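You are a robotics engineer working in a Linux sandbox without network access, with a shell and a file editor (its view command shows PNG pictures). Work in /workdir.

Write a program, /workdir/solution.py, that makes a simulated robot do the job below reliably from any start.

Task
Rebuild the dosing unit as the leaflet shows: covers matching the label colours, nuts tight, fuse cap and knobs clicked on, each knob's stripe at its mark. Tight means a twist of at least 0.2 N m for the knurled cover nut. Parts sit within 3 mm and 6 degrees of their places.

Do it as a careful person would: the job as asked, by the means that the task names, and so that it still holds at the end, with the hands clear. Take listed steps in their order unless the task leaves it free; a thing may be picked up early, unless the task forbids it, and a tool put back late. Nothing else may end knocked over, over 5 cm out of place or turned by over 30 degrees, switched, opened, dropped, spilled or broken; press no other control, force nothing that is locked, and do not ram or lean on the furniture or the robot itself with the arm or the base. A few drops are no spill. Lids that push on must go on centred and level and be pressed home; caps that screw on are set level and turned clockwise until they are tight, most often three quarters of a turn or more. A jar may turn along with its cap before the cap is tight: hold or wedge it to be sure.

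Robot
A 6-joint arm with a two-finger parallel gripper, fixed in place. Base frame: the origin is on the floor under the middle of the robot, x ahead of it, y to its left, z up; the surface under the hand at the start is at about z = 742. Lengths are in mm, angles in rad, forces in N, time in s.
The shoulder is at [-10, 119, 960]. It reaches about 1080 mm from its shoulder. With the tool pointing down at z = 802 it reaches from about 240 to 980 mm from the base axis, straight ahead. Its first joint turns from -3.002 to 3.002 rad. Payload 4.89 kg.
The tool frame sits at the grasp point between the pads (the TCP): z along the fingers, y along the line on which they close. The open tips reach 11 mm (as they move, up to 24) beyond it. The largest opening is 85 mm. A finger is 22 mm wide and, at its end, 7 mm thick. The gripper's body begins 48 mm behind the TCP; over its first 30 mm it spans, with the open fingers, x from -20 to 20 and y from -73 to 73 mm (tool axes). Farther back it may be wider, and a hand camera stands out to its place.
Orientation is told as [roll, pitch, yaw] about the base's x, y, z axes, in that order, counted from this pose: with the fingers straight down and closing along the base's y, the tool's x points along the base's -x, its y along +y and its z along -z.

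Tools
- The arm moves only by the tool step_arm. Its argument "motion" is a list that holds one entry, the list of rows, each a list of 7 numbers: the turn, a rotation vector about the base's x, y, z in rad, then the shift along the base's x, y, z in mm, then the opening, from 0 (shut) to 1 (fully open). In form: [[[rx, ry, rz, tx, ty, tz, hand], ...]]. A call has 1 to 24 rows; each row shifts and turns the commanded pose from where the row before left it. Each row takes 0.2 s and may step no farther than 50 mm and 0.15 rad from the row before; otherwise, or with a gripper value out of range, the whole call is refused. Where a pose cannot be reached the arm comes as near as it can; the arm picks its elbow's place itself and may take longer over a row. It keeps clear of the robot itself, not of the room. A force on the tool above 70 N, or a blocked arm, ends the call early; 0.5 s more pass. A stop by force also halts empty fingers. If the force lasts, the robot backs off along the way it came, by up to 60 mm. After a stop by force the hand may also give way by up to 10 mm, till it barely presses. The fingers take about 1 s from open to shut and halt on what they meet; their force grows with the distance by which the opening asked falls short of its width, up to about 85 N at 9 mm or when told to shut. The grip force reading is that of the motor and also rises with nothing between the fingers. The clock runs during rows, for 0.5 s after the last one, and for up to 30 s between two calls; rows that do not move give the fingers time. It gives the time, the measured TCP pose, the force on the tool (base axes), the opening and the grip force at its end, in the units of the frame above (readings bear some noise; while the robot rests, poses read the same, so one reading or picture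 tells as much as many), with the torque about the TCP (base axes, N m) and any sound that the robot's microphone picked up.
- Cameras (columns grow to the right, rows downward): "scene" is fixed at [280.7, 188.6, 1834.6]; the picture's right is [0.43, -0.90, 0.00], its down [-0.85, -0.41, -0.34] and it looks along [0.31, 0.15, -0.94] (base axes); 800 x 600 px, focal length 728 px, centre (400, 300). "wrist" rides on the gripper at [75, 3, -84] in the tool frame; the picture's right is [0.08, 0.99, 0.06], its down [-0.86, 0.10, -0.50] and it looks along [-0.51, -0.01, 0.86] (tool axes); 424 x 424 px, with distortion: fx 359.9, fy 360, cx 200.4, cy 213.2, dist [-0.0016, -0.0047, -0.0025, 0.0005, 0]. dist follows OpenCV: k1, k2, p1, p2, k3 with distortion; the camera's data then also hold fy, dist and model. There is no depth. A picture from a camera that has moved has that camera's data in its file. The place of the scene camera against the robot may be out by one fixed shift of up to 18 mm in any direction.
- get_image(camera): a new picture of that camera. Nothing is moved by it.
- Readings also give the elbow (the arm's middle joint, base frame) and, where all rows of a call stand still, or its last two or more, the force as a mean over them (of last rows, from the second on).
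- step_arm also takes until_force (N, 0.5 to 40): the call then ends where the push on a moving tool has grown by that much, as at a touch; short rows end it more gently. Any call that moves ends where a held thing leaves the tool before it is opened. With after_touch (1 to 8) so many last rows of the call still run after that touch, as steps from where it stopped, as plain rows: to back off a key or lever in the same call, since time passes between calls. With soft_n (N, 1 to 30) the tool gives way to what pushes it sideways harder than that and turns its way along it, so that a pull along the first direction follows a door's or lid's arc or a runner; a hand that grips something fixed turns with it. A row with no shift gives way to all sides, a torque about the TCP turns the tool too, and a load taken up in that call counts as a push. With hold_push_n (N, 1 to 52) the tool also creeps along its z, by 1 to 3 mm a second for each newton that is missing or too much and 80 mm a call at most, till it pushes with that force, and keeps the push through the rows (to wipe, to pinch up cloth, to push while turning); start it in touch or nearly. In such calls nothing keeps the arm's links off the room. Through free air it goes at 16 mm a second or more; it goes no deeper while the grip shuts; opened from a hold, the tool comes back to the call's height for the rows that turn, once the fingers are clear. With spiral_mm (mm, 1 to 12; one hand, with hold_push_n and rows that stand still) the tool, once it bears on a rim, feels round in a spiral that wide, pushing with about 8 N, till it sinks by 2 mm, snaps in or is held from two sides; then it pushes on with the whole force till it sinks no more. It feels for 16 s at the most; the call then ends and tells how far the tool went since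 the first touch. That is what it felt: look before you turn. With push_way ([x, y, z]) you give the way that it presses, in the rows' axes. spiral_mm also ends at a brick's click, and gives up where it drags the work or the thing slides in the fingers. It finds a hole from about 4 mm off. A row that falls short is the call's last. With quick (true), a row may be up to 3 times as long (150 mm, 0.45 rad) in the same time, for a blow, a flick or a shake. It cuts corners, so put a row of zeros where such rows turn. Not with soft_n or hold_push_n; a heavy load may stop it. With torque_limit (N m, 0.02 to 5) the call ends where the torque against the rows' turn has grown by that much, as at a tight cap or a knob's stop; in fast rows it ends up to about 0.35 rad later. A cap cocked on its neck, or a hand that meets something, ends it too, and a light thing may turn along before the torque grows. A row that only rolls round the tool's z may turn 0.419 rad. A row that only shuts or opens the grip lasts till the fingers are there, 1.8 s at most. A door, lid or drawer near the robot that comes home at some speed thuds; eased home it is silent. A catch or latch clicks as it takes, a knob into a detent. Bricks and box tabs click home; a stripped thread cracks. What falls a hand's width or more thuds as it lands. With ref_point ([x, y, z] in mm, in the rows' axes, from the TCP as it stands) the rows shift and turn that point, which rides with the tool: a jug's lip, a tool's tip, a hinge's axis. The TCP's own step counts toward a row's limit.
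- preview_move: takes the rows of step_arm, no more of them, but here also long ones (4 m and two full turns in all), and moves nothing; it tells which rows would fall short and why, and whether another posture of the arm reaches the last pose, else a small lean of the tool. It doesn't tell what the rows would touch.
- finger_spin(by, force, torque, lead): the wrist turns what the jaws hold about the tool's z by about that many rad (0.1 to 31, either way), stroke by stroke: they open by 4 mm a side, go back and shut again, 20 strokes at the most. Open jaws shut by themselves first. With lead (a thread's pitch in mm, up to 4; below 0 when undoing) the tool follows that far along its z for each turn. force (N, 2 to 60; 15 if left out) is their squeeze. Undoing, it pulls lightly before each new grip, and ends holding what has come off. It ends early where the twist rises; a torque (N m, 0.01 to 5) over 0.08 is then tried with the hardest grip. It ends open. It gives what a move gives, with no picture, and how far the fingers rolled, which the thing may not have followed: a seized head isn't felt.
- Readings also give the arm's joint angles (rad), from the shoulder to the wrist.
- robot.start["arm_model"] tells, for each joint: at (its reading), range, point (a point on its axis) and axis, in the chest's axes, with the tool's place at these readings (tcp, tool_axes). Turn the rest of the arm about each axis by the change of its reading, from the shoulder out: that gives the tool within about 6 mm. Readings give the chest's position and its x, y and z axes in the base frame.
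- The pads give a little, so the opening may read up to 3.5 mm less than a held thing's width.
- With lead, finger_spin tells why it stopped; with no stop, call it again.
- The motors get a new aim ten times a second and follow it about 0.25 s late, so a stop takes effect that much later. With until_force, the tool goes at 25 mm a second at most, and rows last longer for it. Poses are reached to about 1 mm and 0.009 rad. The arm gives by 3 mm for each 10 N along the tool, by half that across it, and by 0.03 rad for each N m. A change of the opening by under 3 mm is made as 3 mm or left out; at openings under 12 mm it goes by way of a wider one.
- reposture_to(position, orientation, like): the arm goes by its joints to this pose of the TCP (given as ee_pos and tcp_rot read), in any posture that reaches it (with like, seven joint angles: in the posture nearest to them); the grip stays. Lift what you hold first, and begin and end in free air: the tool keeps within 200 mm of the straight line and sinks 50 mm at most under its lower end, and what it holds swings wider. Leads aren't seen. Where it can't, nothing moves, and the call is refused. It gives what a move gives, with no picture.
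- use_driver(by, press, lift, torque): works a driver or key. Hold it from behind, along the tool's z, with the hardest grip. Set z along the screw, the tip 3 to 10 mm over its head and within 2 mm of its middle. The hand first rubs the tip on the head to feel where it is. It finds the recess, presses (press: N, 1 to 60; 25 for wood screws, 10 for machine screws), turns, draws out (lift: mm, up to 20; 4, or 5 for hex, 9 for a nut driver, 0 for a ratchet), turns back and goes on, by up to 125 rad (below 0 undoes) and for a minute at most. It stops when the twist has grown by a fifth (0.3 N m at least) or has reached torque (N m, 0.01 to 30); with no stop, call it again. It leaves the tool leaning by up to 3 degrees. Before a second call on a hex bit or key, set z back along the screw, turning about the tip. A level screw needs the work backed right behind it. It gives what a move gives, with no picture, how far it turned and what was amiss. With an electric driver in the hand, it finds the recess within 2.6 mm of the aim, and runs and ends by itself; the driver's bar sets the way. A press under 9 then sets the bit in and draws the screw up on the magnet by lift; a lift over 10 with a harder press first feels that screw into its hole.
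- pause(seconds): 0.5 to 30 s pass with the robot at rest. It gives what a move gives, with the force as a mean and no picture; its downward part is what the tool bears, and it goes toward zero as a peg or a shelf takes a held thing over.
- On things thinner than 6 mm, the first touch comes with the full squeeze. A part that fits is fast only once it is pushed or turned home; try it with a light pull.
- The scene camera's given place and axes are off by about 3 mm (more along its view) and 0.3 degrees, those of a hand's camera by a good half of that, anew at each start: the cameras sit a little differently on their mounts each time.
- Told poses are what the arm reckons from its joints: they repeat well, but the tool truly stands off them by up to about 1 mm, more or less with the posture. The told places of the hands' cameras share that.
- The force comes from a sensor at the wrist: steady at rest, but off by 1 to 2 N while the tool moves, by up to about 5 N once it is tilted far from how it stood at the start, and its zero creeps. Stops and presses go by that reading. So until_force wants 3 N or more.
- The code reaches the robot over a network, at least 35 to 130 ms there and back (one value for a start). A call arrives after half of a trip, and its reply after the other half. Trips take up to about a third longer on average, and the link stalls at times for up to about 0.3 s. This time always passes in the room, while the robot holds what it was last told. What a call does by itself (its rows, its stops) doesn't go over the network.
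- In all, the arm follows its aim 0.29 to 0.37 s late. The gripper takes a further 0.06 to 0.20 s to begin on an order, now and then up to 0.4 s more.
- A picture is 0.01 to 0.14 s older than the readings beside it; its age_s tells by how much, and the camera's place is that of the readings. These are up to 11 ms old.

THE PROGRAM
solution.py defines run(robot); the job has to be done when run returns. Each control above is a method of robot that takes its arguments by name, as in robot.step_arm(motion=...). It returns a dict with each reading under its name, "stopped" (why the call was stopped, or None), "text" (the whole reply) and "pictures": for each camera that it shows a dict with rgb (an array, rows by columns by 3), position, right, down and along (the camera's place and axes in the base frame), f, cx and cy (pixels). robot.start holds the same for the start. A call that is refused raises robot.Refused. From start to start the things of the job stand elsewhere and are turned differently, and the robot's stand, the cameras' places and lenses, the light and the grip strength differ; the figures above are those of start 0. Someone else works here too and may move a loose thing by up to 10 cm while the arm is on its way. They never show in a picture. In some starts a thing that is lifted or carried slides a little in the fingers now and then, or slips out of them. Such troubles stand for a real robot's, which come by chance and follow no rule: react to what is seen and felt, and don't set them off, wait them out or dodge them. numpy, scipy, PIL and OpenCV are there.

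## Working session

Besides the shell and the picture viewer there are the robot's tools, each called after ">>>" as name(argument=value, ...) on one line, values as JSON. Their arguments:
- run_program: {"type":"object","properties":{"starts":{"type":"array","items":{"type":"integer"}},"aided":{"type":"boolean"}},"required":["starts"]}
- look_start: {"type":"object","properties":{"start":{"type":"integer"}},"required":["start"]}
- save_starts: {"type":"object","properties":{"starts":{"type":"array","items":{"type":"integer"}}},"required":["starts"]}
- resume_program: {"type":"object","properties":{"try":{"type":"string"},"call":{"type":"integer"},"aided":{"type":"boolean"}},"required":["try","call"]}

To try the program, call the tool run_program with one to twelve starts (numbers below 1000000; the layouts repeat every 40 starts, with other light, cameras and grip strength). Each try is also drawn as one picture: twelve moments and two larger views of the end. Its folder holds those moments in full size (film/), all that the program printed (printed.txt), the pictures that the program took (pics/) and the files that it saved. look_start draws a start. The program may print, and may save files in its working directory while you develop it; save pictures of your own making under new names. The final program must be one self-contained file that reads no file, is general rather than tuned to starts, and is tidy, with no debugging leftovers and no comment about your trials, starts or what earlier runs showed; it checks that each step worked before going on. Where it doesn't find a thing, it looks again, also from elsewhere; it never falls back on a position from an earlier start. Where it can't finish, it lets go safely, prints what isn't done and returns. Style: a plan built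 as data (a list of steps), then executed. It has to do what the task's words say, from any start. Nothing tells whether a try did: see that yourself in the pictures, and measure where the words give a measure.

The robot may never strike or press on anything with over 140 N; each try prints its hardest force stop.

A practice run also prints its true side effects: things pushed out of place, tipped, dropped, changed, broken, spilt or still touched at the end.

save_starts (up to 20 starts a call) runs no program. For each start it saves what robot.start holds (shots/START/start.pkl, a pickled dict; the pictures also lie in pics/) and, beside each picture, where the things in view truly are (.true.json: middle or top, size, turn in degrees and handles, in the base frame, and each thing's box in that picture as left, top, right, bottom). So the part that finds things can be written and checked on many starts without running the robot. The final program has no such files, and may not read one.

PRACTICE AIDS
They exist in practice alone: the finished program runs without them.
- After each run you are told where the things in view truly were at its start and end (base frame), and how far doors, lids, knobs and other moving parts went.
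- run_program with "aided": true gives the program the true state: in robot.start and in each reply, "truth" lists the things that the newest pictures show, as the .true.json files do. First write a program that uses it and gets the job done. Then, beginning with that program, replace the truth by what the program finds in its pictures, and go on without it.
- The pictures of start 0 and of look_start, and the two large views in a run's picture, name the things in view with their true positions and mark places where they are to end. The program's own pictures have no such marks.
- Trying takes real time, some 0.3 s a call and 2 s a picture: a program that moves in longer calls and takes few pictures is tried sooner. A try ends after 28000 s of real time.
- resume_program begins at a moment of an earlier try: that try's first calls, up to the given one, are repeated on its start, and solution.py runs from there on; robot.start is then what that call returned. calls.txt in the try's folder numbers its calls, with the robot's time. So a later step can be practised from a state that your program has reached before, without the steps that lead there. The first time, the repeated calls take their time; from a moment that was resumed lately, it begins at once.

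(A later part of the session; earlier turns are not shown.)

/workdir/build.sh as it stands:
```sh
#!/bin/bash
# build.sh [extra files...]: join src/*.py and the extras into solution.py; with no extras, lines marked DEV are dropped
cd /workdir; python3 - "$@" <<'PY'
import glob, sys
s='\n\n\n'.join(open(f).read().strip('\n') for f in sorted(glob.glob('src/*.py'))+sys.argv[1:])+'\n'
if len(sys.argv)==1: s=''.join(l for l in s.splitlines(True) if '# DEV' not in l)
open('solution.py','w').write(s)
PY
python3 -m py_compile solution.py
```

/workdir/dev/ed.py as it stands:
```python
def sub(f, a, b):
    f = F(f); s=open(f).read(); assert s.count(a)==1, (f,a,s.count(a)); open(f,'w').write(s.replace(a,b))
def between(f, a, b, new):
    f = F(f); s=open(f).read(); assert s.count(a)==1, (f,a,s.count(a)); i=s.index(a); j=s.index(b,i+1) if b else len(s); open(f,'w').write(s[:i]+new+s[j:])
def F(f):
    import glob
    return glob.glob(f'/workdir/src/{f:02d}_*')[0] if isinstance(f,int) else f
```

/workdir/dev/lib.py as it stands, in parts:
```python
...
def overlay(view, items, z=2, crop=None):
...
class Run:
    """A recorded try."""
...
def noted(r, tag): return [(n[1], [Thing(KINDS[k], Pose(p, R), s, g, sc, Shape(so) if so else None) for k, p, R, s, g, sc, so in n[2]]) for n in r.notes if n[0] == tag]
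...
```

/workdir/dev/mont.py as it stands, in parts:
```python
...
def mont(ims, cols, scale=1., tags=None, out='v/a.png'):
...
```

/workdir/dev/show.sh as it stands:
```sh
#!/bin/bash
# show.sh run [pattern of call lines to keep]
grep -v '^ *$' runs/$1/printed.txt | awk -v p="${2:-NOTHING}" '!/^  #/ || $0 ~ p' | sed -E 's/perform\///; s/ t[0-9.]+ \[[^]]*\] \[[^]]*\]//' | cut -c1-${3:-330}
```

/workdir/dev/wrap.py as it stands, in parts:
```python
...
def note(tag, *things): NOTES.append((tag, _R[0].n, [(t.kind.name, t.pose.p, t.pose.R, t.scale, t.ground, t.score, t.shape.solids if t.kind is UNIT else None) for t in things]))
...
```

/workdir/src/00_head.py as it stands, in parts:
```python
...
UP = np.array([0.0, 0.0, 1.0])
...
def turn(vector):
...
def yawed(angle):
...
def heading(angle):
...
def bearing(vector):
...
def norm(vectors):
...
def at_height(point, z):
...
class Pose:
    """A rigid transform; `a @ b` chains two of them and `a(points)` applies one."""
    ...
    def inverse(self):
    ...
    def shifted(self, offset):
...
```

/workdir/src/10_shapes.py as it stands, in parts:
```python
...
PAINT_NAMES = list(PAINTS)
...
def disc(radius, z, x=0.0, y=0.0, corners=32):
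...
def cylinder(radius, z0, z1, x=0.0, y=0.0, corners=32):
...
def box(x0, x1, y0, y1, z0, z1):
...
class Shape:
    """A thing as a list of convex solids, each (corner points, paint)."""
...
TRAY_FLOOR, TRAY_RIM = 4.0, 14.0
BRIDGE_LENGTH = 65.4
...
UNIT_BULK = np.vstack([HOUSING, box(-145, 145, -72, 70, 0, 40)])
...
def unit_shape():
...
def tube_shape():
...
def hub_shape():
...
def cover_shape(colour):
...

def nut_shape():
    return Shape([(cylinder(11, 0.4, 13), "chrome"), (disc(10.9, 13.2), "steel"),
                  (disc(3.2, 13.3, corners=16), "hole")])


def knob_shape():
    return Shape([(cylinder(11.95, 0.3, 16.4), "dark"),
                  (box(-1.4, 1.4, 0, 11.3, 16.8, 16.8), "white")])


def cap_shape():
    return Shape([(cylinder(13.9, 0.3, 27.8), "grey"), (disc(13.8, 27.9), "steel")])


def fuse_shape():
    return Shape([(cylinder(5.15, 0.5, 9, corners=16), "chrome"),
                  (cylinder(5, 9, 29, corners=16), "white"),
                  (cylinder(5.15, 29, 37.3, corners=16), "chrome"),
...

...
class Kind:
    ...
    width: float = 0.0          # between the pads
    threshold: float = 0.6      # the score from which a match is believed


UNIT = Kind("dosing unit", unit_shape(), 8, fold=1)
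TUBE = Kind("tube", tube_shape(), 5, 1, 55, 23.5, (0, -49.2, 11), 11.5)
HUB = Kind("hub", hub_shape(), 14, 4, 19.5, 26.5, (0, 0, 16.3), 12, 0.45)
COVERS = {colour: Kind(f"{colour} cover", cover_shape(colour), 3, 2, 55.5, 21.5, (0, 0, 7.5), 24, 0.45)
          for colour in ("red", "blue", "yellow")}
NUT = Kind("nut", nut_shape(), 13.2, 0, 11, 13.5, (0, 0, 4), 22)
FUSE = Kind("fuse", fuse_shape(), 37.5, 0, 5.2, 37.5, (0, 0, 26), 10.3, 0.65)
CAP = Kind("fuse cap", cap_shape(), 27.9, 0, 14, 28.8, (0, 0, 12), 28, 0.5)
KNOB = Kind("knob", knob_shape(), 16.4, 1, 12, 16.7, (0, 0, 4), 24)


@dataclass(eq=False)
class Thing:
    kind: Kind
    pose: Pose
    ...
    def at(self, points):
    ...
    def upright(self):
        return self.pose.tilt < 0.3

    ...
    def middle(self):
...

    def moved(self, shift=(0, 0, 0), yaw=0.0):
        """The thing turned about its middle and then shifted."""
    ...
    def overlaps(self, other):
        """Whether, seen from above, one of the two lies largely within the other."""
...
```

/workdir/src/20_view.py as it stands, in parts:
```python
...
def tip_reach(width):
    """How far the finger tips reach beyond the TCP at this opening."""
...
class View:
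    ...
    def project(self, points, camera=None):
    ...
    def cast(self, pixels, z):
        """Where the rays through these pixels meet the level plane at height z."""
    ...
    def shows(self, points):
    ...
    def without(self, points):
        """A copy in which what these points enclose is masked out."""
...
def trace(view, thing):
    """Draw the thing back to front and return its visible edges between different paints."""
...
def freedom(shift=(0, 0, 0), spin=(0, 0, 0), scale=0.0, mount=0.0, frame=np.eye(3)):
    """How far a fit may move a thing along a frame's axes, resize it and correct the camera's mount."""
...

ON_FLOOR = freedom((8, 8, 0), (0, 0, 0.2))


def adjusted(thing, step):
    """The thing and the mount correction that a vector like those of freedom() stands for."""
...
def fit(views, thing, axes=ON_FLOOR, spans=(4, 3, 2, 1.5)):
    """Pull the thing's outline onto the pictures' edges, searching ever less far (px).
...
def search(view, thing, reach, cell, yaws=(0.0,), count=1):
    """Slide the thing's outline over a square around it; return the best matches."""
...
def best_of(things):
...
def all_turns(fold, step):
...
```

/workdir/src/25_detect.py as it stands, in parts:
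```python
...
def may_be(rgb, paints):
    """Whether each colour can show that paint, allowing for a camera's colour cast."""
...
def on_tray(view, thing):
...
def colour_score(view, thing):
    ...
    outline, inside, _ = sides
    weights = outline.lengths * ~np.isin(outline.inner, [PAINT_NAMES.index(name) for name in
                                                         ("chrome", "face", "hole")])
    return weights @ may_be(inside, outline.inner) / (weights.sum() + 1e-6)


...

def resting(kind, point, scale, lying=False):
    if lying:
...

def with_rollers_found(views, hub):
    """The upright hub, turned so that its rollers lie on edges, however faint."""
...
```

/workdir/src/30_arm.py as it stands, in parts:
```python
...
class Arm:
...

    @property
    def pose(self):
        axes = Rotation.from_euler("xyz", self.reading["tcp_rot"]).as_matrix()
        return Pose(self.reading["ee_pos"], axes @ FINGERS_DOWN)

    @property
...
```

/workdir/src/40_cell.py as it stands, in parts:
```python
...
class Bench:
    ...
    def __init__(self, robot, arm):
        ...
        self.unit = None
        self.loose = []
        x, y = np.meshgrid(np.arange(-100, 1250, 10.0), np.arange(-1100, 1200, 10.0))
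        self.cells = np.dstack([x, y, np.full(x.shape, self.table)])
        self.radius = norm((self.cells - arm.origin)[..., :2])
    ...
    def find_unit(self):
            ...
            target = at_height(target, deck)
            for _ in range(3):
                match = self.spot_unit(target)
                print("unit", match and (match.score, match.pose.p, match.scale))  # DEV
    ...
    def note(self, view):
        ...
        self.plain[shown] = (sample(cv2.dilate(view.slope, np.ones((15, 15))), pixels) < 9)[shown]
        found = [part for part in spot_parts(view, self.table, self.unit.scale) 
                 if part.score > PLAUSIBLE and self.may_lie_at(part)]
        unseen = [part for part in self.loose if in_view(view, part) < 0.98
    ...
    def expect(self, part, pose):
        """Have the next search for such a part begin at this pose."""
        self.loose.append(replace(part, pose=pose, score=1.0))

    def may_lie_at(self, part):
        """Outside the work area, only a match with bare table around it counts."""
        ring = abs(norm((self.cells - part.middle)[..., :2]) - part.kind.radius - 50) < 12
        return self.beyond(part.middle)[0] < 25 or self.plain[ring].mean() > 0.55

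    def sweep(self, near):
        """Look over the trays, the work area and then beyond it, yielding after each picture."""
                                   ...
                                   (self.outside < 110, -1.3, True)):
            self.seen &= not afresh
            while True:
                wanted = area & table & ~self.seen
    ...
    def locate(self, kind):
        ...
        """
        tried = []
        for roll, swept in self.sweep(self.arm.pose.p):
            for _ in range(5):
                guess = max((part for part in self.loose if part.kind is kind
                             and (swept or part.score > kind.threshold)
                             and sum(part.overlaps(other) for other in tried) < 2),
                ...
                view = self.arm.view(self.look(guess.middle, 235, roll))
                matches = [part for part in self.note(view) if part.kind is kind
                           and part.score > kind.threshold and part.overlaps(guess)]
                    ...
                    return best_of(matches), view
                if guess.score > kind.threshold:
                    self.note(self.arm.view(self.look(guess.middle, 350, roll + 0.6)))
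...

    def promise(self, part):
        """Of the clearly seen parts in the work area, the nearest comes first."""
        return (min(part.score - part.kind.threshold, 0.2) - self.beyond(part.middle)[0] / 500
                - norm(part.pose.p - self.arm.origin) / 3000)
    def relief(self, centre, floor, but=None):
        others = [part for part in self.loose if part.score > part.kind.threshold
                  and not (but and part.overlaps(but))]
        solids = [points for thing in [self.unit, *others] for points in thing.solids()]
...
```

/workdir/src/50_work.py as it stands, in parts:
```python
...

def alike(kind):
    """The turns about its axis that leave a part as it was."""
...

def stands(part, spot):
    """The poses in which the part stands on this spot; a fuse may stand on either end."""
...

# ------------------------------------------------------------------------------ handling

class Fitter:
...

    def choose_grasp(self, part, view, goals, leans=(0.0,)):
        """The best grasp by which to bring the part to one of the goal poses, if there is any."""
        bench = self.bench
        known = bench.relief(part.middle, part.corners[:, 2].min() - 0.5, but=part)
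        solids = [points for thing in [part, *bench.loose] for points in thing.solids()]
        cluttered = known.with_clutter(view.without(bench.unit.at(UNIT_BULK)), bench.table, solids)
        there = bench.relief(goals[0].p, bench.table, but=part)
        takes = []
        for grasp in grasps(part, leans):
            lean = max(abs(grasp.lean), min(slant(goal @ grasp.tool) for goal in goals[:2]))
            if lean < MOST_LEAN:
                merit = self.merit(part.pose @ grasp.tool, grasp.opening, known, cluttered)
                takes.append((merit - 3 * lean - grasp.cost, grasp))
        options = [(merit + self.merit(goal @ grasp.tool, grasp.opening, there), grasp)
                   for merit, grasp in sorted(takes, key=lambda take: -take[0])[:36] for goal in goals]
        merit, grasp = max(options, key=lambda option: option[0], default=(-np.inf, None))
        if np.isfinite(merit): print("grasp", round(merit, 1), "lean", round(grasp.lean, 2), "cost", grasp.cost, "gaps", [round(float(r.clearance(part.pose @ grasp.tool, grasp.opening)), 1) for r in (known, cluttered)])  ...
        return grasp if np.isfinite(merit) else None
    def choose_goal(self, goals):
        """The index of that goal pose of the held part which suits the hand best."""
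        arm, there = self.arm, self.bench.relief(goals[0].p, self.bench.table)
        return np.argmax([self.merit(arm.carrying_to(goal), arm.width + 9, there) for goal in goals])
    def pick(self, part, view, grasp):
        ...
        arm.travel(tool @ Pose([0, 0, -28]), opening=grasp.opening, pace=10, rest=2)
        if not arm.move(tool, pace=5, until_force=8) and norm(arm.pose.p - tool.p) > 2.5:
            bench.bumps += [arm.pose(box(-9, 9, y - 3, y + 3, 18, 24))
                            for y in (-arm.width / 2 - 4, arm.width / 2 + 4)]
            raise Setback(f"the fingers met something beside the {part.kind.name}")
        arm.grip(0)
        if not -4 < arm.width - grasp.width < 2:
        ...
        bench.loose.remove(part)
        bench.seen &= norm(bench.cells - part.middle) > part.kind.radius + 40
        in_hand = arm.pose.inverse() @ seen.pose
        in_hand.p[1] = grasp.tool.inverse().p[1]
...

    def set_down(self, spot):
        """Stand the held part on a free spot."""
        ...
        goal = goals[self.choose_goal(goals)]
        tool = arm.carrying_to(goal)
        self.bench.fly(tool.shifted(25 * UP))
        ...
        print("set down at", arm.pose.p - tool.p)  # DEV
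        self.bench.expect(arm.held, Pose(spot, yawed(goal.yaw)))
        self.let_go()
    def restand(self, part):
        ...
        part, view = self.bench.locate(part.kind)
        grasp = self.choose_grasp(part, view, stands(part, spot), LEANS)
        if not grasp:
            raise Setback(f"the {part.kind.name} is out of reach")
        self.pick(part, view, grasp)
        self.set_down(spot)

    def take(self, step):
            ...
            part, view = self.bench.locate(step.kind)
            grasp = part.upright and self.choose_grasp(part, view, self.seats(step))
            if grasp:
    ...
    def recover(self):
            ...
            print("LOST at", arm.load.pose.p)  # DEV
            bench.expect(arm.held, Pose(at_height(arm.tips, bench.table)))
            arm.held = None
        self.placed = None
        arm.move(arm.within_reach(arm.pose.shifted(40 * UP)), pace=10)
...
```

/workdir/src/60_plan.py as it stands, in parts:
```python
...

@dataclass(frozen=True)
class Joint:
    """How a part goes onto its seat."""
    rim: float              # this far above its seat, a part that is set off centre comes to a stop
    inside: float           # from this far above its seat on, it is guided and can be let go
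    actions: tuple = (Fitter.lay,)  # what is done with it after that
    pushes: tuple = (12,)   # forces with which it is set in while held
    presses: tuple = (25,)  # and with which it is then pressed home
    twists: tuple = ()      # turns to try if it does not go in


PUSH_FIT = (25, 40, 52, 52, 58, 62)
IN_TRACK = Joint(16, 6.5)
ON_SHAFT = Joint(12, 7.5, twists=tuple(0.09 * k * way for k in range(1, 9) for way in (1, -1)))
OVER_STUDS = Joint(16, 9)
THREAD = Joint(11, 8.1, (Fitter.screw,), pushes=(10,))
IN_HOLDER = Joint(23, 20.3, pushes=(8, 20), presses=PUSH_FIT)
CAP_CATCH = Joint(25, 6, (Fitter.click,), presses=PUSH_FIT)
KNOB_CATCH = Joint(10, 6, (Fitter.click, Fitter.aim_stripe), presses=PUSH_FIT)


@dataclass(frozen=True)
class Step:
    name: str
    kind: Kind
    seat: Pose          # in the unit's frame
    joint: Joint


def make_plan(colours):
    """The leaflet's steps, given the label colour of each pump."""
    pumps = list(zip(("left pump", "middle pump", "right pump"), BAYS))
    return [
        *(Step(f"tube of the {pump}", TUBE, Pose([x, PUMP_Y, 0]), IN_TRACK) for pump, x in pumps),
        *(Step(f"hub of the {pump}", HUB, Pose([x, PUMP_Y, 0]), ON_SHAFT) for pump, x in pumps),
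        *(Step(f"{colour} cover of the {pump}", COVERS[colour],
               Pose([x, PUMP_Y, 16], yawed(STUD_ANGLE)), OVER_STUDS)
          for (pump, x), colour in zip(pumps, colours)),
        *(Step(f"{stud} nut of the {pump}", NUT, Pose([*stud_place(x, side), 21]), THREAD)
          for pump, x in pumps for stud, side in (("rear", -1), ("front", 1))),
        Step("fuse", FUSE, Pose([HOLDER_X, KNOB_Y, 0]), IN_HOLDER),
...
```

View /workdir/v/a.png

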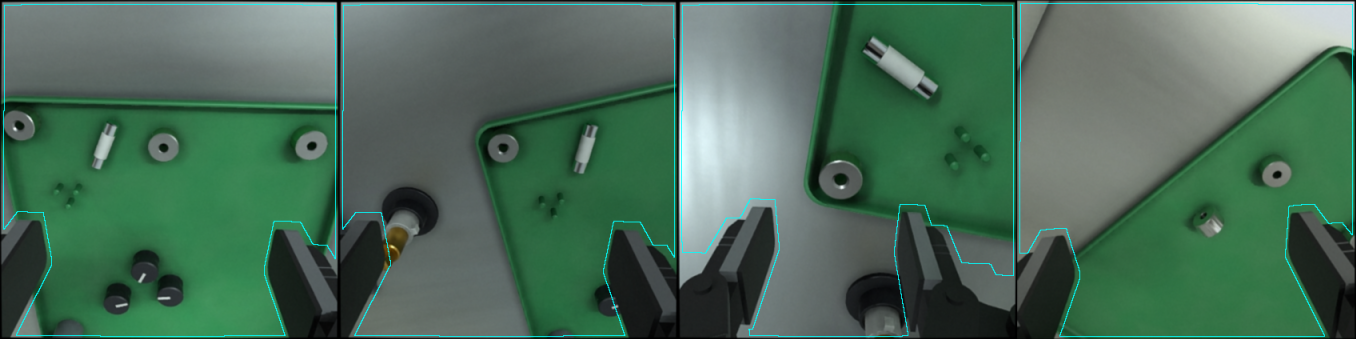

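```bash
cd /workdir/dev && cp -r ../src ../old/src3 && python3 - <<'E'
from ed import *
between(10,"    threshold: float = 0.6 ","@dataclass(eq=False)\nclass Thing",'''    threshold: float = 0.6      # the score from which a match is believed
    tilts: tuple = ()           # of its axis, in degrees, when it has toppled over
    reversible: bool = False    # whether either end may be up


UNIT = Kind("dosing unit", unit_shape(), 8, fold=1)
TUBE = Kind("tube", tube_shape(), 5, 1, 55, 23.5, (0, -49.2, 11), 11.5, 0.6, (190,))
HUB = Kind("hub", hub_shape(), 14, 4, 19.5, 26.5, (0, 0, 16.3), 12, 0.45, (73, 140))
COVERS = {colour: Kind(f"{colour} cover", cover_shape(colour), 3, 2, 55.5, 21.5, (0, 0, 7.5), 24,
                       0.45, (147, 180)) for colour in ("red", "blue", "yellow")}
NUT = Kind("nut", nut_shape(), 13.2, 0, 11, 13.5, (0, 0, 4), 22, 0.6, (90,), True)
FUSE = Kind("fuse", fuse_shape(), 37.5, 0, 5.2, 37.5, (0, 0, 26), 10.3, 0.65, (90,), True)
CAP = Kind("fuse cap", cap_shape(), 27.9, 0, 14, 28.8, (0, 0, 12), 28, 0.5, (90, 180))
KNOB = Kind("knob", knob_shape(), 16.4, 1, 12, 16.7, (0, 0, 4), 24, 0.6, (90, 180))


''')
sub(10,"return self.pose.tilt < 0.3","return self.pose.tilt < 0.7")
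sub(20,"ON_FLOOR = freedom((8, 8, 0), (0, 0, 0.2))\n","ON_FLOOR = freedom((8, 8, 0), (0, 0, 0.2))\nANY_POSE = freedom((8, 8, 8), (0.2, 0.2, 0.2))\nWIDE = (8, 6, 4, 3, 2, 1.5)\n")
between(25,"def resting(","def with_rollers_found",'''def resting(kind, point, scale, tilt=0):
    """The part at rest on a level floor, with its axis tilted by so many degrees."""
    if not tilt:
        return Thing(kind, Pose(point), scale)
    spin = yawed(np.pi / 4 if kind is HUB else 0)
    part = Thing(kind, Pose(R=turn([np.radians(tilt), 0, 0]) @ spin), scale)
    return part.moved(point - at_height(part.middle, part.corners[:, 2].min()))


def spot_parts(view, table, scale, wanted=None):
    """All the matches for parts on the table or in a tray; the wanted kind may lie in any way."""
    centre = view.cast(view.centre + [0, 20], table + TRAY_FLOOR / 2)
    reach = 0.65 * norm(view.camera.p - centre)
    ways = [(kind, 0) for kind in (TUBE, HUB, COVERS["red"], NUT, FUSE, CAP, KNOB)]
    ways += [(kind, tilt) for kind in {FUSE, wanted or FUSE} for tilt in kind.tilts]
    for kind, tilt in ways:
        cell, step = (2.0, 8) if kind.radius > 30 else (1.0, 15)
        yaws = all_turns(1 + kind.reversible if tilt % 180 else kind.fold, step)
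        for match in search(view, resting(kind, centre, scale, tilt), reach, cell, yaws, 12):
            tray = on_tray(view, match)
            level = match.middle[2] + TRAY_FLOOR * (0.5 if tray else -0.5)
            match = match.moved(view.cast(view.project(match.middle), level) - match.middle)
            match.ground = "tray" if tray else "unknown"
            if kind in COVERS.values():
                match = max((replace(match, kind=cover, shape=None) for cover in COVERS.values()),
                            key=lambda cover: colour_score(view, cover))
            if match.score > 0.4 and colour_score(view, match) > 0.3 and in_view(view, match) > 0.7:
                best = fit([view], match)[0]
                may_lean = match.kind is wanted and kind.radius > 15 and not tilt
                for axes in (ON_FLOOR, ANY_POSE)[:1 + may_lean]:
                    if best.score < 0.65:
                        best = best_of([best, fit([view], match, axes, WIDE)[0]])
                yield rated(view, best)


def likeliest_pose(views, guesses):
    """Fit each guess to all the views, and return the one with the most confirmed outline."""
    def support(part, doubt):
        return (part.score - doubt) * sum(trace(view, part).lengths.sum() for view in views)

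    guesses += [guess.moved(yaw=np.pi) for guess in guesses if not guess.upright]
    fits = [(fit(views, guess, axes, WIDE)[0], doubt)
            for guess in guesses for axes, doubt in ((ON_FLOOR, 0.3), (ANY_POSE, 0.38))]
    part = max(fits, key=lambda pair: support(*pair))[0]
    return best_of(rated(view, part) for view in views)


''')
sub(40,"        self.loose = []\n        x, y","        self.loose = []\n        self.wanted = None      # the kind of part that is being looked for\n        x, y")
sub(40,"spot_parts(view, self.table, self.unit.scale) \n","spot_parts(view, self.table, self.unit.scale, self.wanted)\n")
sub(40,'''        tried = []
        for roll, swept''','''        self.wanted, tried = kind, []
        for roll, swept''')
between(40,"                matches = [part for part in self.note(view) if part.kind is kind","                if guess.score > kind.threshold:",'''                match = best_of(part for part in self.note(view)
                                if part.kind is kind and part.overlaps(guess))
                print("locate", kind.name, round(guess.score, 2), guess.pose.p, match and (round(match.score, 2), match.pose.p, round(np.degrees(match.pose.tilt))))  # DEV
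                if match and (match.pose.tilt > 0.01 or match.score < kind.threshold + 0.2):
                    match = self.examine(match, view)
                if match and match.score > kind.threshold:
                    return match, view
''')
sub(40,'''    def promise(''','''    def examine(self, part, view):
        """Tell how a doubtful part lies, from this view and two from other sides."""
        views = [view] + [self.arm.view(self.look(part.middle, 235, roll)) for roll in (2.2, -2.2)]
        views = [view.without(self.unit.at(UNIT_BULK)) for view in views]
        guesses = [guess for view in views
                   for guess in spot_parts(view, self.table, part.scale, part.kind)
                   if guess.kind is part.kind and guess.overlaps(part)]
        part = likeliest_pose(views, [part, *guesses])
        print("examined", len(guesses), round(part.score, 2), part.pose.p, round(np.degrees(part.pose.tilt)))  # DEV
        note("examined", part)  # DEV
        self.loose = [other for other in self.loose if not other.overlaps(part)] + [part]
        return part

    def promise(''')
between(50,"@dataclass(frozen=True)\nclass Grasp","def alike",'''@dataclass(frozen=True)
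class Grasp:
    tool: Pose                  # in the part's frame
    width: float
    cost: float = 0.0
    landing: Pose = Pose()      # how the part is set down if it is not fitted at once

    @property
    def opening(self):
        return min(self.width + 9, FULLY_OPEN)


def grasps(part, leans=(0.0,)):
    """The ways to take a part from its top, leaning about the line on which the jaws close."""
    kind, hold = part.kind, np.array(part.kind.hold)
    if kind is TUBE:
        holds = [(hold, 0, kind.width, 0)]
        if any(leans):
            holds += [(hold + [x, 0, 0], 0, kind.width, 1.5) for x in (-20, 20)]
            holds += [(hold, np.pi / 2, BRIDGE_LENGTH, 0), (np.array([0, -5, 1.5]), np.pi / 2, 60.2, 8)]
    else:
        holds = [(hold + aside * heading(yaw), yaw, kind.width, abs(aside) / 2)
                 for yaw, aside in product(all_turns(2, 10), (0, -6, 6))]
    for (tips, yaw, width, cost), flip, lean in product(holds, (0, np.pi), leans):
        width *= part.scale
        tool = tool_pose(tips * part.scale + UP * 12, yaw + flip, lean * heading(yaw + np.pi / 2))
        depth = (12 - 11 * abs(np.sin(lean))) / np.cos(lean) - tip_reach(width)
        yield Grasp(tool @ Pose([0, 0, depth]), width, cost)


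def righting_grasps(part):
    """The ways to take a toppled part across its widest points and swing it towards upright.

    A part that is upside down only gets half way at the first go.
    """
    corners, swing, yaw = part.corners, part.pose.tilt, bearing(part.pose.R[:, 2])
    yaws = part.pose.yaw + all_turns(1, 30) if swing > 2.9 else [yaw, yaw + np.pi][:1 + part.kind.reversible]
    if swing > 2:
        swing = np.pi / 2 if 90 in part.kind.tilts else 2.0
    for yaw, flip, extra in product(yaws, (0, np.pi), (0, -0.25, 0.25)):
        across = heading(yaw + np.pi / 2)
        extent, width = corners @ across, np.ptp(corners @ across)
        a, b = (corners[abs(extent - end) < 0.6].mean(0) for end in (extent.min(), extent.max()))
        if norm(b - a) < min(1.01 * width, FULLY_OPEN - 6):
            swung = turn(-swing * across)
            tool = tool_pose((a + b) / 2, yaw + flip, (swing / 2 + extra) * across) @ Pose([0, 0, 8])
            for up in (UP, swung[2]):
                lowest = (tool([[-11, 0, 0], [11, 0, 0]]) @ up).min()
                tool = tool.shifted(up * max((corners @ up).min() + 1.2 - lowest, 0))
            turned = replace(part, pose=Pose(R=swung) @ part.pose)
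            yield Grasp(part.pose.inverse() @ tool @ Pose([0, 0, -tip_reach(width)]), width,
                        landing=turned.pose.shifted(-turned.foot))


''')
sub(10,"    def moved(self",'''    @property
    def foot(self):
        return at_height(self.middle, self.corners[:, 2].min())

    def moved(self''')
sub(25,"point - at_height(part.middle, part.corners[:, 2].min())","point - part.foot")
between(50,"def stands(","# ------------------------------------------------------------------------------ handling",'''def stands(spot):
    return [Pose(spot, yawed(angle)) for angle in all_turns(1, 20)]


''')
between(50,"    def choose_grasp","        bench = self.bench\n        known",'''    def choose_grasp(self, part, view, choices, goals):
        """The best grasp by which to bring the part to one of the goal poses, if any will do."""
''')
between(50,"        takes = []\n","        merit, grasp = max(options",'''        takes = []
        for grasp in choices:
            tool = part.pose @ grasp.tool
            lean = max(slant(tool), slant(grasp.landing @ grasp.tool))
            merit = self.merit(tool, grasp.opening, known, cluttered)
            takes.append((merit - 3 * lean - grasp.cost, grasp))
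        options = [(merit + self.merit(goal @ grasp.landing @ grasp.tool, grasp.opening, there), grasp)
                   for merit, grasp in sorted(takes, key=lambda take: -take[0])[:36] for goal in goals]
''')
sub(50,'round(grasp.lean, 2)','round(slant(part.pose @ grasp.tool), 2)')
sub(50,"part.corners[:, 2].min() - 0.5, but=part)","part.foot[2] - 0.5, but=part)")
sub(50,"there = bench.relief(goals[0].p, bench.table, but=part)","there = bench.relief(goals[0].p, bench.table - 0.5, but=part)")
sub(50,"self.bench.relief(goals[0].p, self.bench.table)","self.bench.relief(goals[0].p, self.bench.table - 5)")
sub(50,'''        if not arm.move(tool, pace=5, until_force=8) and norm(arm.pose.p - tool.p) > 2.5:
''','''        arm.move(tool, pace=5, until_force=8)
        # Next to a tray's rim, the top edge of an upright part is enough to hold it by.
        overlap = part.kind.height * part.scale - seen.pose.inverse()(arm.tips)[2]
        if norm(arm.pose.p - tool.p) > 2.5 and not (part.upright and overlap > 1.5):
''')
between(50,"    def set_down(","        tool = arm.carrying_to(goal)",'''    def set_down(self, spot, landing=Pose()):
        """Put the held part on a free spot."""
        arm, goals = self.arm, [stand @ landing for stand in stands(spot)]
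        goal = goals[self.choose_goal(goals)]
''')
sub(50,"self.bench.expect(arm.held, Pose(spot, yawed(goal.yaw)))","self.bench.expect(arm.held, goal)")
sub(50,'''        grasp = self.choose_grasp(part, view, stands(part, spot), LEANS)
''','''        choices = grasps(part, LEANS) if part.upright else righting_grasps(part)
        grasp = self.choose_grasp(part, view, choices, stands(spot))
''')
sub(50,"        self.set_down(spot)\n","        self.set_down(spot, grasp.landing)\n")
sub(50,"self.choose_grasp(part, view, self.seats(step))","self.choose_grasp(part, view, grasps(part), self.seats(step))")
sub(50,'''        for _ in range(3):
            part, view = self.bench.locate''','''        for _ in range(5):
            part, view = self.bench.locate''')
E
cd /workdir; cat > dev/topple.py <<'E'
def run(robot):
    f = Fitter(robot); b = f.bench; arm = f.arm; b.survey()
    def flipped(p): return replace(p, pose=p.pose @ Pose(UP * p.kind.height * p.scale, turn([np.pi, 0, 0])))
    def shots(p, tag):
        for roll in (0, 2.2, -2.2):
            b.look(p.middle, 235, roll); note(tag, p)
    for kind in (KNOB, CAP, NUT):
        try:
            part, view = b.locate(kind); spot = b.free_spot(part); part, view = b.locate(kind)
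            part = flipped(part)
            for stage in range(2):
                g = f.choose_grasp(part, view, righting_grasps(part), stands(spot))
                if kind is NUT and stage: g = f.choose_grasp(part, view, [g for g in righting_grasps(part) if g.landing.tilt < 1], stands(spot))
                f.pick(part, view, g); f.set_down(spot, g.landing)
                part = b.loose[-1]; shots(flipped(part), 'shot')
                view = arm.view(b.look(part.middle, 235)); part = fit([view], part, spans=WIDE)[0]
        except Setback as s:
            print('SETBACK', s); f.recover()
E
./build.sh dev/topple.py dev/wrap.py
```

```text
(no output)
```

>>> run_program(starts=[1013], aided=true)

```text
start 1013: the program ran to its end; ended at 450 s after 173 calls; force stops 0; side effects: none; picture: runs/019_start1013/film.png
truly, at the start (base frame, mm): white dosing unit middle [622.0, 210.0, 782.0], turned -157.0 degrees; cream squeeze tube middle [752.0, 500.0, 749.0], turned 114.0 degrees; orange roller hub middle [639.0, 476.0, 752.0], turned -155.0 degrees; red pump cover middle [772.0, 38.0, 750.0], turned -67.0 degrees; cream squeeze tube middle [654.0, 542.0, 749.0], turned 83.0 degrees; orange roller hub middle [574.0, 672.0, 752.0], turned -134.0 degrees; blue pump cover middle [763.0, 611.0, 749.0], turned -6.0 degrees; cream squeeze tube middle [657.0, 4.0, 750.0], turned 37.0 degrees; orange roller hub middle [789.0, -51.0, 752.0], turned -78.0 degrees; yellow pump cover middle [659.0, 641.0, 749.0], turned 165.0 degrees; ceramic fuse middle [597.0, -149.0, 758.0], turned 104.0 degrees; knurled cover nut middle [547.0, 593.0, 745.0], turned 156.0 degrees; knurled cover nut middle [555.0, 533.0, 745.0], turned 134.0 degrees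; black speed knob middle [705.0, -83.0, 747.0], turned -162.0 degrees; knurled cover nut middle [536.0, 487.0, 745.0], turned -63.0 degrees; knurled cover nut middle [582.0, -14.0, 745.0], turned -98.0 degrees
truly, at the end (base frame, mm): white dosing unit middle [622.0, 210.0, 782.0], turned -157.0 degrees; cream squeeze tube middle [752.0, 500.0, 749.0], turned 114.0 degrees; orange roller hub middle [639.0, 476.0, 752.0], turned -155.0 degrees; red pump cover middle [772.0, 38.0, 750.0], turned -67.0 degrees; cream squeeze tube middle [654.0, 542.0, 749.0], turned 83.0 degrees; orange roller hub middle [574.0, 672.0, 752.0], turned -134.0 degrees; blue pump cover middle [763.0, 611.0, 749.0], turned -6.0 degrees; cream squeeze tube middle [657.0, 4.0, 750.0], turned 37.0 degrees; orange roller hub middle [789.0, -51.0, 752.0], turned -78.0 degrees; yellow pump cover middle [659.0, 641.0, 749.0], turned 165.0 degrees; ceramic fuse middle [597.0, -149.0, 758.0], turned 104.0 degrees; knurled cover nut middle [547.0, 593.0, 745.0], turned 156.0 degrees; knurled cover nut middle [555.0, 533.0, 745.0], turned 134.0 degrees; black speed knob middle [705.0, -83.0, 747.0], turned -162.0 degrees; knurled cover nut middle [536.0, 487.0, 745.0], turned -63.0 degrees; knurled cover nut middle [582.0, -14.0, 745.0], turned -98.0 degrees
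```

```bash
cd /workdir; dev/show.sh 019_start1013 NOTHING 110 | grep -v "^unit\|^calib\|^locate" | head -24; python3 - <<'E'
import sys; sys.path.insert(0,'dev')
from lib import *
r=Run('runs/019_start1013'); ims=[]
for n,t in noted(r,'shot'):
    v=r.view(n); c=v.project(t[0].at([0,0,t[0].kind.height/2])).astype(int); im=np.pad(v.rgb.clip(0,255).astype(np.uint8),((50,50),(50,50),(0,0)))
    ims.append(im[c[1]+10:c[1]+90,c[0]+10:c[0]+90])
mont(ims,6,2.4)
E
```

```text
grasp 30.9 lean 1.04 cost 0.0 gaps [16.8, 16.8]
pregrasp 0.94 [ 0.3 -0.1  0. ] 1.3
set down at [ 1.36 -0.54  0.09]
grasp -67.9 lean 0.54 cost 0.0 gaps [50.0, 6.4]
pregrasp 0.67 [ 0.33 -0.5   0.  ] -0.6
set down at [0.54 0.22 0.99]
examined 9 0.62 [ 791.76 -130.61  738.07] 0
examined 9 0.62 [ 791.82 -130.34  738.07] 0
grasp 27.6 lean 1.04 cost 0.0 gaps [7.5, 5.2]
pregrasp 0.62 [0.61 0.27 0.  ] 1.2
set down at [-0.13  0.96  0.93]
grasp -12.4 lean 0.54 cost 0.0 gaps [31.5, 6.7]
pregrasp 0.64 [1.12 0.22 0.  ] 0.3
set down at [0.27 0.49 2.82]
grasp 29.1 lean 1.04 cost 0.0 gaps [13.7, 12.4]
pregrasp 0.59 [0.16 0.04 0.  ] -0.7
set down at [-0.11  0.63 -0.14]
grasp 15.9 lean 0.54 cost 0.0 gaps [30.6, 30.6]
grasp -47.1 lean 0.79 cost 0.0 gaps [25.0, 25.0]
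pregrasp 0.59 [2.99 0.24 0.  ] -7.9
set down at [ 0.62 -0.16  1.59]
real 372 cpu 77
```

View /workdir/v/a.png

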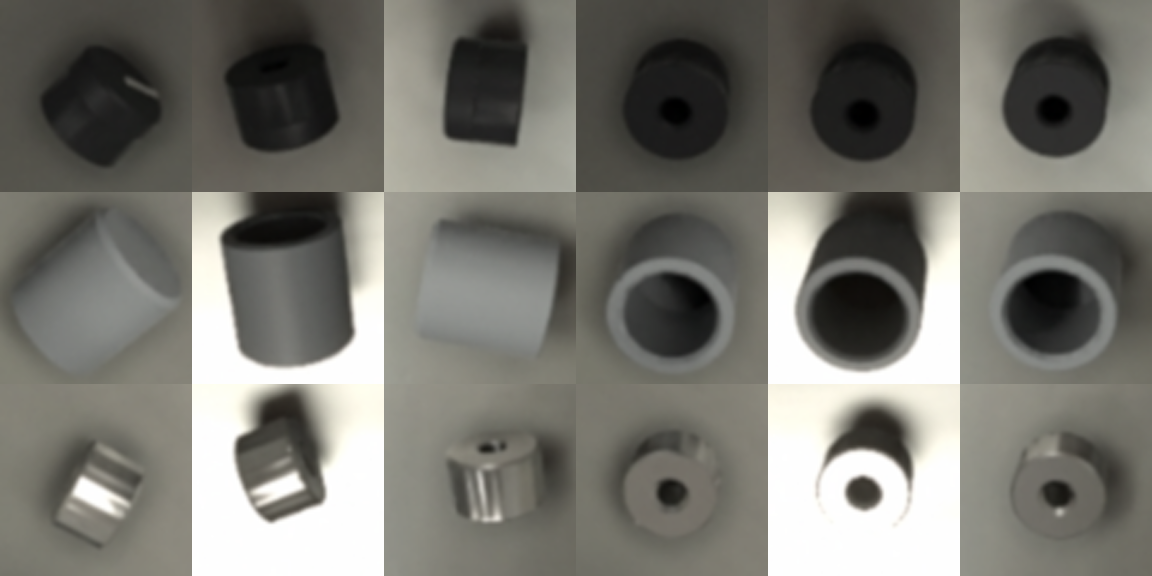

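```bash
cd /workdir/dev && python3 - <<'E'
from ed import *
between(10,"def nut_shape","def fuse_shape",'''def nut_shape():
    return Shape([(cylinder(11, 0.4, 13), "chrome"),
                  *((disc(10.9, z), "steel") for z in (0.2, 13.2)),
                  *((disc(3.2, z, corners=16), "hole") for z in (0.1, 13.3))])


def knob_shape():
    return Shape([(cylinder(11.95, 0.3, 16.4), "dark"), (disc(3.2, 0.1, corners=16), "hole"),
                  (box(-1.4, 1.4, 0, 11.3, 16.8, 16.8), "white")])


def cap_shape():
    return Shape([(cylinder(13.9, 0.3, 27.8), "grey"), (disc(13.8, 27.9), "steel"),
                  (disc(10.8, 0.1), "hole")])


''')
sub(40,'''        self.loose.append(replace(part, pose=pose, score=1.0))
''','''        self.loose.append(replace(part, pose=pose, score=1.0))

    def forget(self, point, radius):
        """Have the table around this point looked at again."""
        self.seen &= norm((self.cells - point)[..., :2]) > radius
''')
sub(50,"        bench.seen &= norm(bench.cells - part.middle) > part.kind.radius + 40\n","        bench.forget(part.middle, part.kind.radius + 40)\n")
sub(50,"""            bench.expect(arm.held, Pose(at_height(arm.tips, bench.table)))
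""","""            bench.expect(arm.held, Pose(at_height(arm.tips, bench.table)))
            bench.forget(arm.tips, 400)
""")
E
cd /workdir; cat > dev/drop.py <<'E'
import traceback as _tb2
_D = dict(step=None, done=True, rng=None, lost=False)
_perform = Fitter.perform
def _perform2(self, step):
    if _D['rng'] is None: _D['rng'] = np.random.default_rng(int(self.bench.table * 1000))
    _D.update(step=step, done=_D['rng'].random() > 0.75, lost=False)
    try: _perform(self, step)
    except Setback as s:
        print('FAILED', s); self.placed = None
        if self.arm.held: self.withdraw()
Fitter.perform = _perform2
_locate = Bench.locate
def _locate2(self, kind):
    if _D['lost']: raise Setback('given up')
    try: return _locate(self, kind)
    except Setback as s:
        _D['lost'] = 'was found' in str(s); raise
Bench.locate = _locate2
_call = Arm.call
def call(self, control, **kw):
    who = [f.name for f in _tb2.extract_stack()]
    if not _D['done'] and self.held and 'line_up' in who and 'fly' in who and len(kw['motion'][0]) > 5:
        rows = kw['motion'][0]; k = int(_D['rng'].integers(1, min(len(rows) - 3, 6))); _D['done'] = True
        _call(self, control, motion=[rows[:k] + [r[:6] + [(self.width + 10) / 85] for r in rows[k:k + 3]]])
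        self.reading = dict(self.reading, stopped=f'DROP {k}/{len(rows)}')
    else: _call(self, control, **kw)
Arm.call = call
_restand = Fitter.restand
def restand(self, part): _D['restood'] = _D['step']; _restand(self, part)
Fitter.restand = restand
def DEV_SKIP_SPIN(step): return _D.get('restood') is not step
E
./build.sh dev/wrap.py dev/drop.py; python3 - <<'E'
import sys; sys.path.insert(0,'dev')
from lib import *
r=Run('runs/019_start1013'); S=noted(r,'shot')
for i in range(0,18,3):
    V=[r.view(n) for n,_ in S[i:i+3]]; t=S[i][1][0]
    G=[[g for g in spot_parts(v,r.table,r.scale,t.kind) if g.overlaps(t)] for v in V]
    p=likeliest_pose(V,[g for L in G for g in L if g.kind is t.kind])
    print(t.kind.name,round(np.degrees(t.pose.tilt)),[[(g.kind.name[-3:],round(np.degrees(g.pose.tilt)),round(g.score,2)) for g in sorted(L,key=lambda g:-g.score)[:2]] for L in G],'->',round(p.score,2),round(np.degrees(p.pose.tilt)),'axis dot',round(p.pose.R[:,2]@t.pose.R[:,2],2))
E
```

```text
knob 90 [[('nob', 90, 0.43), ('cap', 0, 0.35)], [('nob', 90, 0.45), ('nob', 180, 0.39)], [('nob', 90, 0.89), ('use', 0, 0.39)]] -> 0.79 90 axis dot 1.0
knob 180 [[('nob', 180, 0.91), ('nob', 0, 0.73)], [('nob', 180, 0.89), ('nob', 0, 0.74)], [('nob', 180, 0.88), ('nob', 0, 0.75)]] -> 0.89 180 axis dot 1.0
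fuse cap 90 [[('cap', 90, 0.45), ('cap', 0, 0.37)], [('cap', 90, 0.75), ('use', 90, 0.44)], [('cap', 90, 0.51), ('use', 90, 0.44)]] -> 0.68 93 axis dot -1.0
fuse cap 180 [[('cap', 0, 0.84), ('nut', 0, 0.55)], [('cap', 0, 0.85), ('cap', 180, 0.8)], [('cap', 0, 0.91), ('nut', 0, 0.62)]] -> 0.85 0 axis dot -1.0
nut 90 [[('use', 0, 0.41), ('nut', 0, 0.38)], [('nob', 0, 0.39), ('nut', 0, 0.38)], [('nut', 90, 0.65), ('nut', 0, 0.46)]] -> 0.54 90 axis dot -1.0
nut 180 [[('nut', 0, 0.75), ('nut', 90, 0.46)], [('nut', 0, 0.57), ('nut', 90, 0.23)], [('nut', 0, 0.67), ('nut', 90, 0.47)]] -> 0.64 0 axis dot -1.0
```

```bash
cd /workdir/dev && python3 - <<'E'
from ed import *
sub(10,'''(cylinder(13.9, 0.3, 27.8), "grey"), (disc(13.8, 27.9), "steel"),
                  (disc(10.8, 0.1), "hole")])''','''(cylinder(13.9, 0.3, 27.8), "grey"), (disc(10.8, 0.1), "hole"),
                  *((disc(13.8, z), "steel") for z in (0.2, 27.9))])''')
between(25,"def spot_parts(","def likeliest_pose",'''def matches(view, kind, tilt, table, scale):
    """Places on the table or in a tray at which the picture's edges suit such a part."""
    centre = view.cast(view.centre + [0, 20], table + TRAY_FLOOR / 2)
    cell, step = (2.0, 8) if kind.radius > 30 else (1.0, 15)
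    yaws = all_turns(1 + kind.reversible if tilt % 180 else kind.fold, step)
    # A toppled part's outline changes more across the picture, so it is searched for in tiles.
    tiles = 4 if tilt and kind is not FUSE else 1
    reach = 0.65 * norm(view.camera.p - centre) / tiles
    found = [match for x, y in product(np.arange(1 - tiles, tiles, 2) * reach, repeat=2)
             for match in search(view, resting(kind, centre + [x, y, 0], scale, tilt), reach, cell, yaws, 12)]
    for match in sorted(found, key=lambda match: -match.score)[:12]:
        tray = on_tray(view, match)
        level = match.middle[2] + TRAY_FLOOR * (0.5 if tray else -0.5)
        match = match.moved(view.cast(view.project(match.middle), level) - match.middle)
        match.ground = "tray" if tray else "unknown"
        if kind in COVERS.values():
            match = max((replace(match, kind=cover, shape=None) for cover in COVERS.values()),
                        key=lambda cover: colour_score(view, cover))
        if match.score > 0.4 and colour_score(view, match) > 0.3 and in_view(view, match) > 0.7:
            yield match


def spot_parts(view, table, scale, stray=None):
    """All the parts that the picture seems to show; one of the stray kind may lie in any way."""
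    ways = [(kind, 0) for kind in (TUBE, HUB, COVERS["red"], NUT, FUSE, CAP, KNOB)]
    ways += [(kind, tilt) for kind in {FUSE, stray or FUSE} for tilt in kind.tilts]
    for kind, tilt in ways:
        for match in matches(view, kind, tilt, table, scale):
            best = fit([view], match)[0]
            may_lean = match.kind is stray and kind.radius > 15 and not tilt
            for axes in (ON_FLOOR, ANY_POSE)[:1 + may_lean]:
                if best.score < 0.65:
                    best = best_of([best, fit([view], match, axes, WIDE)[0]])
            yield rated(view, best)


''')
sub(40,"        self.wanted = None      # the kind of part that is being looked for\n","        self.lost = set()       # the kinds of which a part has fallen or is missing\n        self.stray = None       # such a kind, while it is being looked for\n")
sub(40,"self.unit.scale, self.wanted)","self.unit.scale, self.stray)")
sub(40,"self.wanted, tried = kind, []","self.stray, tried = kind if kind in self.lost else None, []")
sub(40,"""            self.seen &= not afresh
""","""            if afresh:
                self.seen[:], self.stray = False, kind
                self.lost.add(kind)
""")
sub(40,"def sweep(self, near):","def sweep(self, kind, near):")
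sub(40,"self.sweep(self.arm.pose.p)","self.sweep(kind, self.arm.pose.p)")
sub(50,"            bench.forget(arm.tips, 400)\n","            bench.forget(arm.tips, 400)\n            bench.lost.add(arm.held.kind)\n")
E
cd /workdir; cat > dev/t_top.py <<'E'
from lib import *
import time
r=Run('runs/019_start1013'); S=noted(r,'shot'); ims=[]
for i in range(0,18,3):
    V=[r.view(n) for n,_ in S[i:i+3]]; t=S[i][1][0]; t0=time.time()
    G=[[g for g in spot_parts(v,r.table,r.scale,t.kind) if g.overlaps(t)] for v in V]
    p=likeliest_pose(V,[g for L in G for g in L if g.kind is t.kind])
    print(t.kind.name,round(np.degrees(t.pose.tilt)),[[(g.kind.name[-3:],round(np.degrees(g.pose.tilt)),round(g.score,2)) for g in sorted(L,key=lambda g:-g.score)[:2]] for L in G],'->',round(p.score,2),round(np.degrees(p.pose.tilt)),'dot',round(p.pose.R[:,2]@t.pose.R[:,2],2),[round(plainness(v,p),1) for v in V],round(time.time()-t0))
    if i%6==0: ims+=[overlay(v,[p],2,36) for v in V]
mont(ims,9,1)
E
python3 dev/t_top.py
```

```text
knob 90 [[('nob', 90, 0.69), ('nob', 180, 0.43)], [('nob', 90, 0.86), ('nob', 180, 0.38)], [('nob', 90, 0.89), ('use', 0, 0.39)]] -> 0.79 90 dot 1.0 [1.0, 1.0, 0.9] 12
knob 180 [[('nob', 180, 0.91), ('nob', 0, 0.73)], [('nob', 180, 0.9), ('nob', 0, 0.74)], [('nob', 180, 0.86), ('nob', 0, 0.75)]] -> 0.89 180 dot 1.0 [1.0, 1.0, 0.9] 11
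fuse cap 90 [[('cap', 90, 0.47), ('cap', 0, 0.37)], [('cap', 90, 0.76), ('use', 90, 0.44)], [('cap', 90, 0.58), ('use', 90, 0.44)]] -> 0.68 87 dot 1.0 [1.0, 0.7, 1.0] 9
fuse cap 180 [[('cap', 0, 0.84), ('cap', 180, 0.77)], [('cap', 0, 0.85), ('cap', 180, 0.8)], [('cap', 0, 0.91), ('nut', 0, 0.62)]] -> 0.76 180 dot 1.0 [1.0, 0.8, 1.0] 11
nut 90 [[('nut', 90, 0.61), ('use', 0, 0.41)], [('nob', 0, 0.39), ('nut', 0, 0.38)], [('nut', 0, 0.46), ('nob', 0, 0.37)]] -> 0.54 90 dot 1.0 [1.0, 0.5, 1.0] 7
nut 180 [[('nut', 0, 0.75), ('nob', 0, 0.33)], [('nut', 0, 0.57), ('nob', 0, 0.18)], [('nut', 0, 0.67), ('cap', 0, 0.31)]] -> 0.64 0 dot -1.0 [1.0, 0.9, 1.0] 7
```

View /workdir/v/a.png

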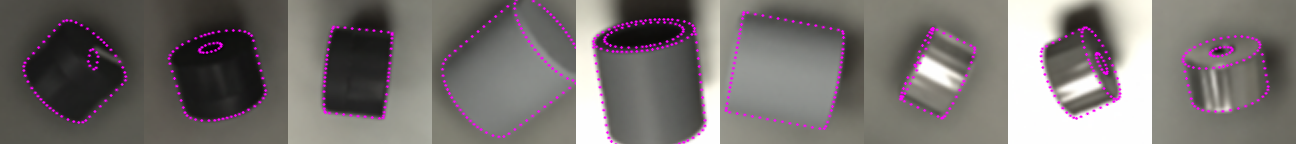

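```bash
cd /workdir/dev && python3 - <<'E'
from ed import *
sub(25,'''reach, cell, yaws, 12)]
    for match in sorted(found, key=lambda match: -match.score)[:12]:
''','''reach, cell, yaws,
                                 12 // tiles)]
    for match in found:
''')
sub(25,'''    weights = outline.lengths * ~np.isin(outline.inner, [PAINT_NAMES.index(name) for name in
                                                         ("chrome", "face", "hole")])
    return weights @ may_be(inside, outline.inner) / (weights.sum() + 1e-6)
''','''    any_tint = ("chrome", "face", "hole", "steel")[:4 - thing.upright]
    weights = outline.lengths * ~np.isin(outline.inner, list(map(PAINT_NAMES.index, any_tint)))
    return 1 - weights @ ~may_be(inside, outline.inner) / (weights.sum() + 1e-6)
''')
sub(10,'''    @property
    def middle(self)''','''    @property
    def margin(self):
        """Above zero, the match is believed. A toppled part shows fewer clear edges."""
        return self.score - (self.kind.threshold if self.upright or self.kind is FUSE else 0.48)

    @property
    def middle(self)''')
sub(40,"(swept or part.score > kind.threshold)","(swept or part.margin > 0)")
sub(40,"(match.pose.tilt > 0.01 or match.score < kind.threshold + 0.2)","(self.stray or not match.upright or match.margin < 0.2)")
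sub(40,"match and match.score > kind.threshold","match and match.margin > 0")
sub(40,"if guess.score > kind.threshold","if guess.margin > 0")
sub(40,"min(part.score - part.kind.threshold, 0.2) - ","min(part.margin, 0.2) + 0.3 * part.upright - ")
sub(40,"if part.score > part.kind.threshold\n","if part.margin > 0\n")
sub(40,"if part.score > PLAUSIBLE and self.may_lie_at(part)","if part.score > PLAUSIBLE - 0.05 * (not part.upright) and self.may_lie_at(part)")
E
cd /workdir; python3 dev/t_top.py | tail -2; python3 - <<'E'
import sys; sys.path.insert(0,'dev')
from lib import *
r=Run('runs/018_start1016'); ims=[]; c=np.array([543,640,757.]); k=0
for n in r.pics:
    if n<271: continue
    v=r.view(n)
    if not v.shows(c+disc(20,0,corners=6)).all() or 'look' not in r.log[n]['who']: continue
    G=[g for g in spot_parts(v.without(r.unit.at(UNIT_BULK)),r.table,r.scale,NUT) if g.kind is NUT and not g.upright]
    t=best_of(g for g in G if norm(g.middle-c)<8); F=sorted([g for g in G if norm(g.middle-c)>=20],key=lambda g:-g.score)[:2]
    print(n,t and (round(t.score,2),round(np.degrees(bearing(t.pose.R[:,2])))%180),[(round(g.score,2),g.middle[:2].round()) for g in F])
    ims.append(overlay(v,[t or resting(NUT,c-UP*11,1.)],2,36)); k+=1
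    if k==9: break
mont(ims,9,1)
E
```

```text
nut 90 [[('nut', 90, 0.61), ('use', 0, 0.41)], [('nob', 0, 0.39), ('nut', 0, 0.38)], [('nut', 0, 0.46), ('nut', 90, 0.46)]] -> 0.54 90 dot 1.0 [1.0, 0.5, 1.0] 7
nut 180 [[('nut', 0, 0.75), ('nut', 90, 0.44)], [('nut', 0, 0.57), ('nut', 90, 0.47)], [('nut', 0, 0.67), ('nut', 90, 0.48)]] -> 0.64 0 dot -1.0 [1.0, 0.9, 1.0] 7
274 (0.7, 90) [(0.5, array([538., 595.])), (0.47, array([557., 594.]))]
276 (0.73, 91) [(0.74, array([458., 758.])), (0.47, array([396., 603.]))]
278 None [(0.57, array([588., 596.])), (0.52, array([499., 601.]))]
310 (0.47, 86) [(0.54, array([523., 588.])), (0.47, array([383., 755.]))]
340 None [(0.55, array([748., 652.])), (0.54, array([750., 686.]))]
366 None [(0.44, array([394., 602.])), (0.34, array([378., 609.]))]
376 (0.52, 3) [(0.52, array([747., 628.])), (0.51, array([747., 605.]))]
406 (0.31, 71) [(0.66, array([753., 831.])), (0.64, array([745., 628.]))]
428 (0.75, 84) []
```

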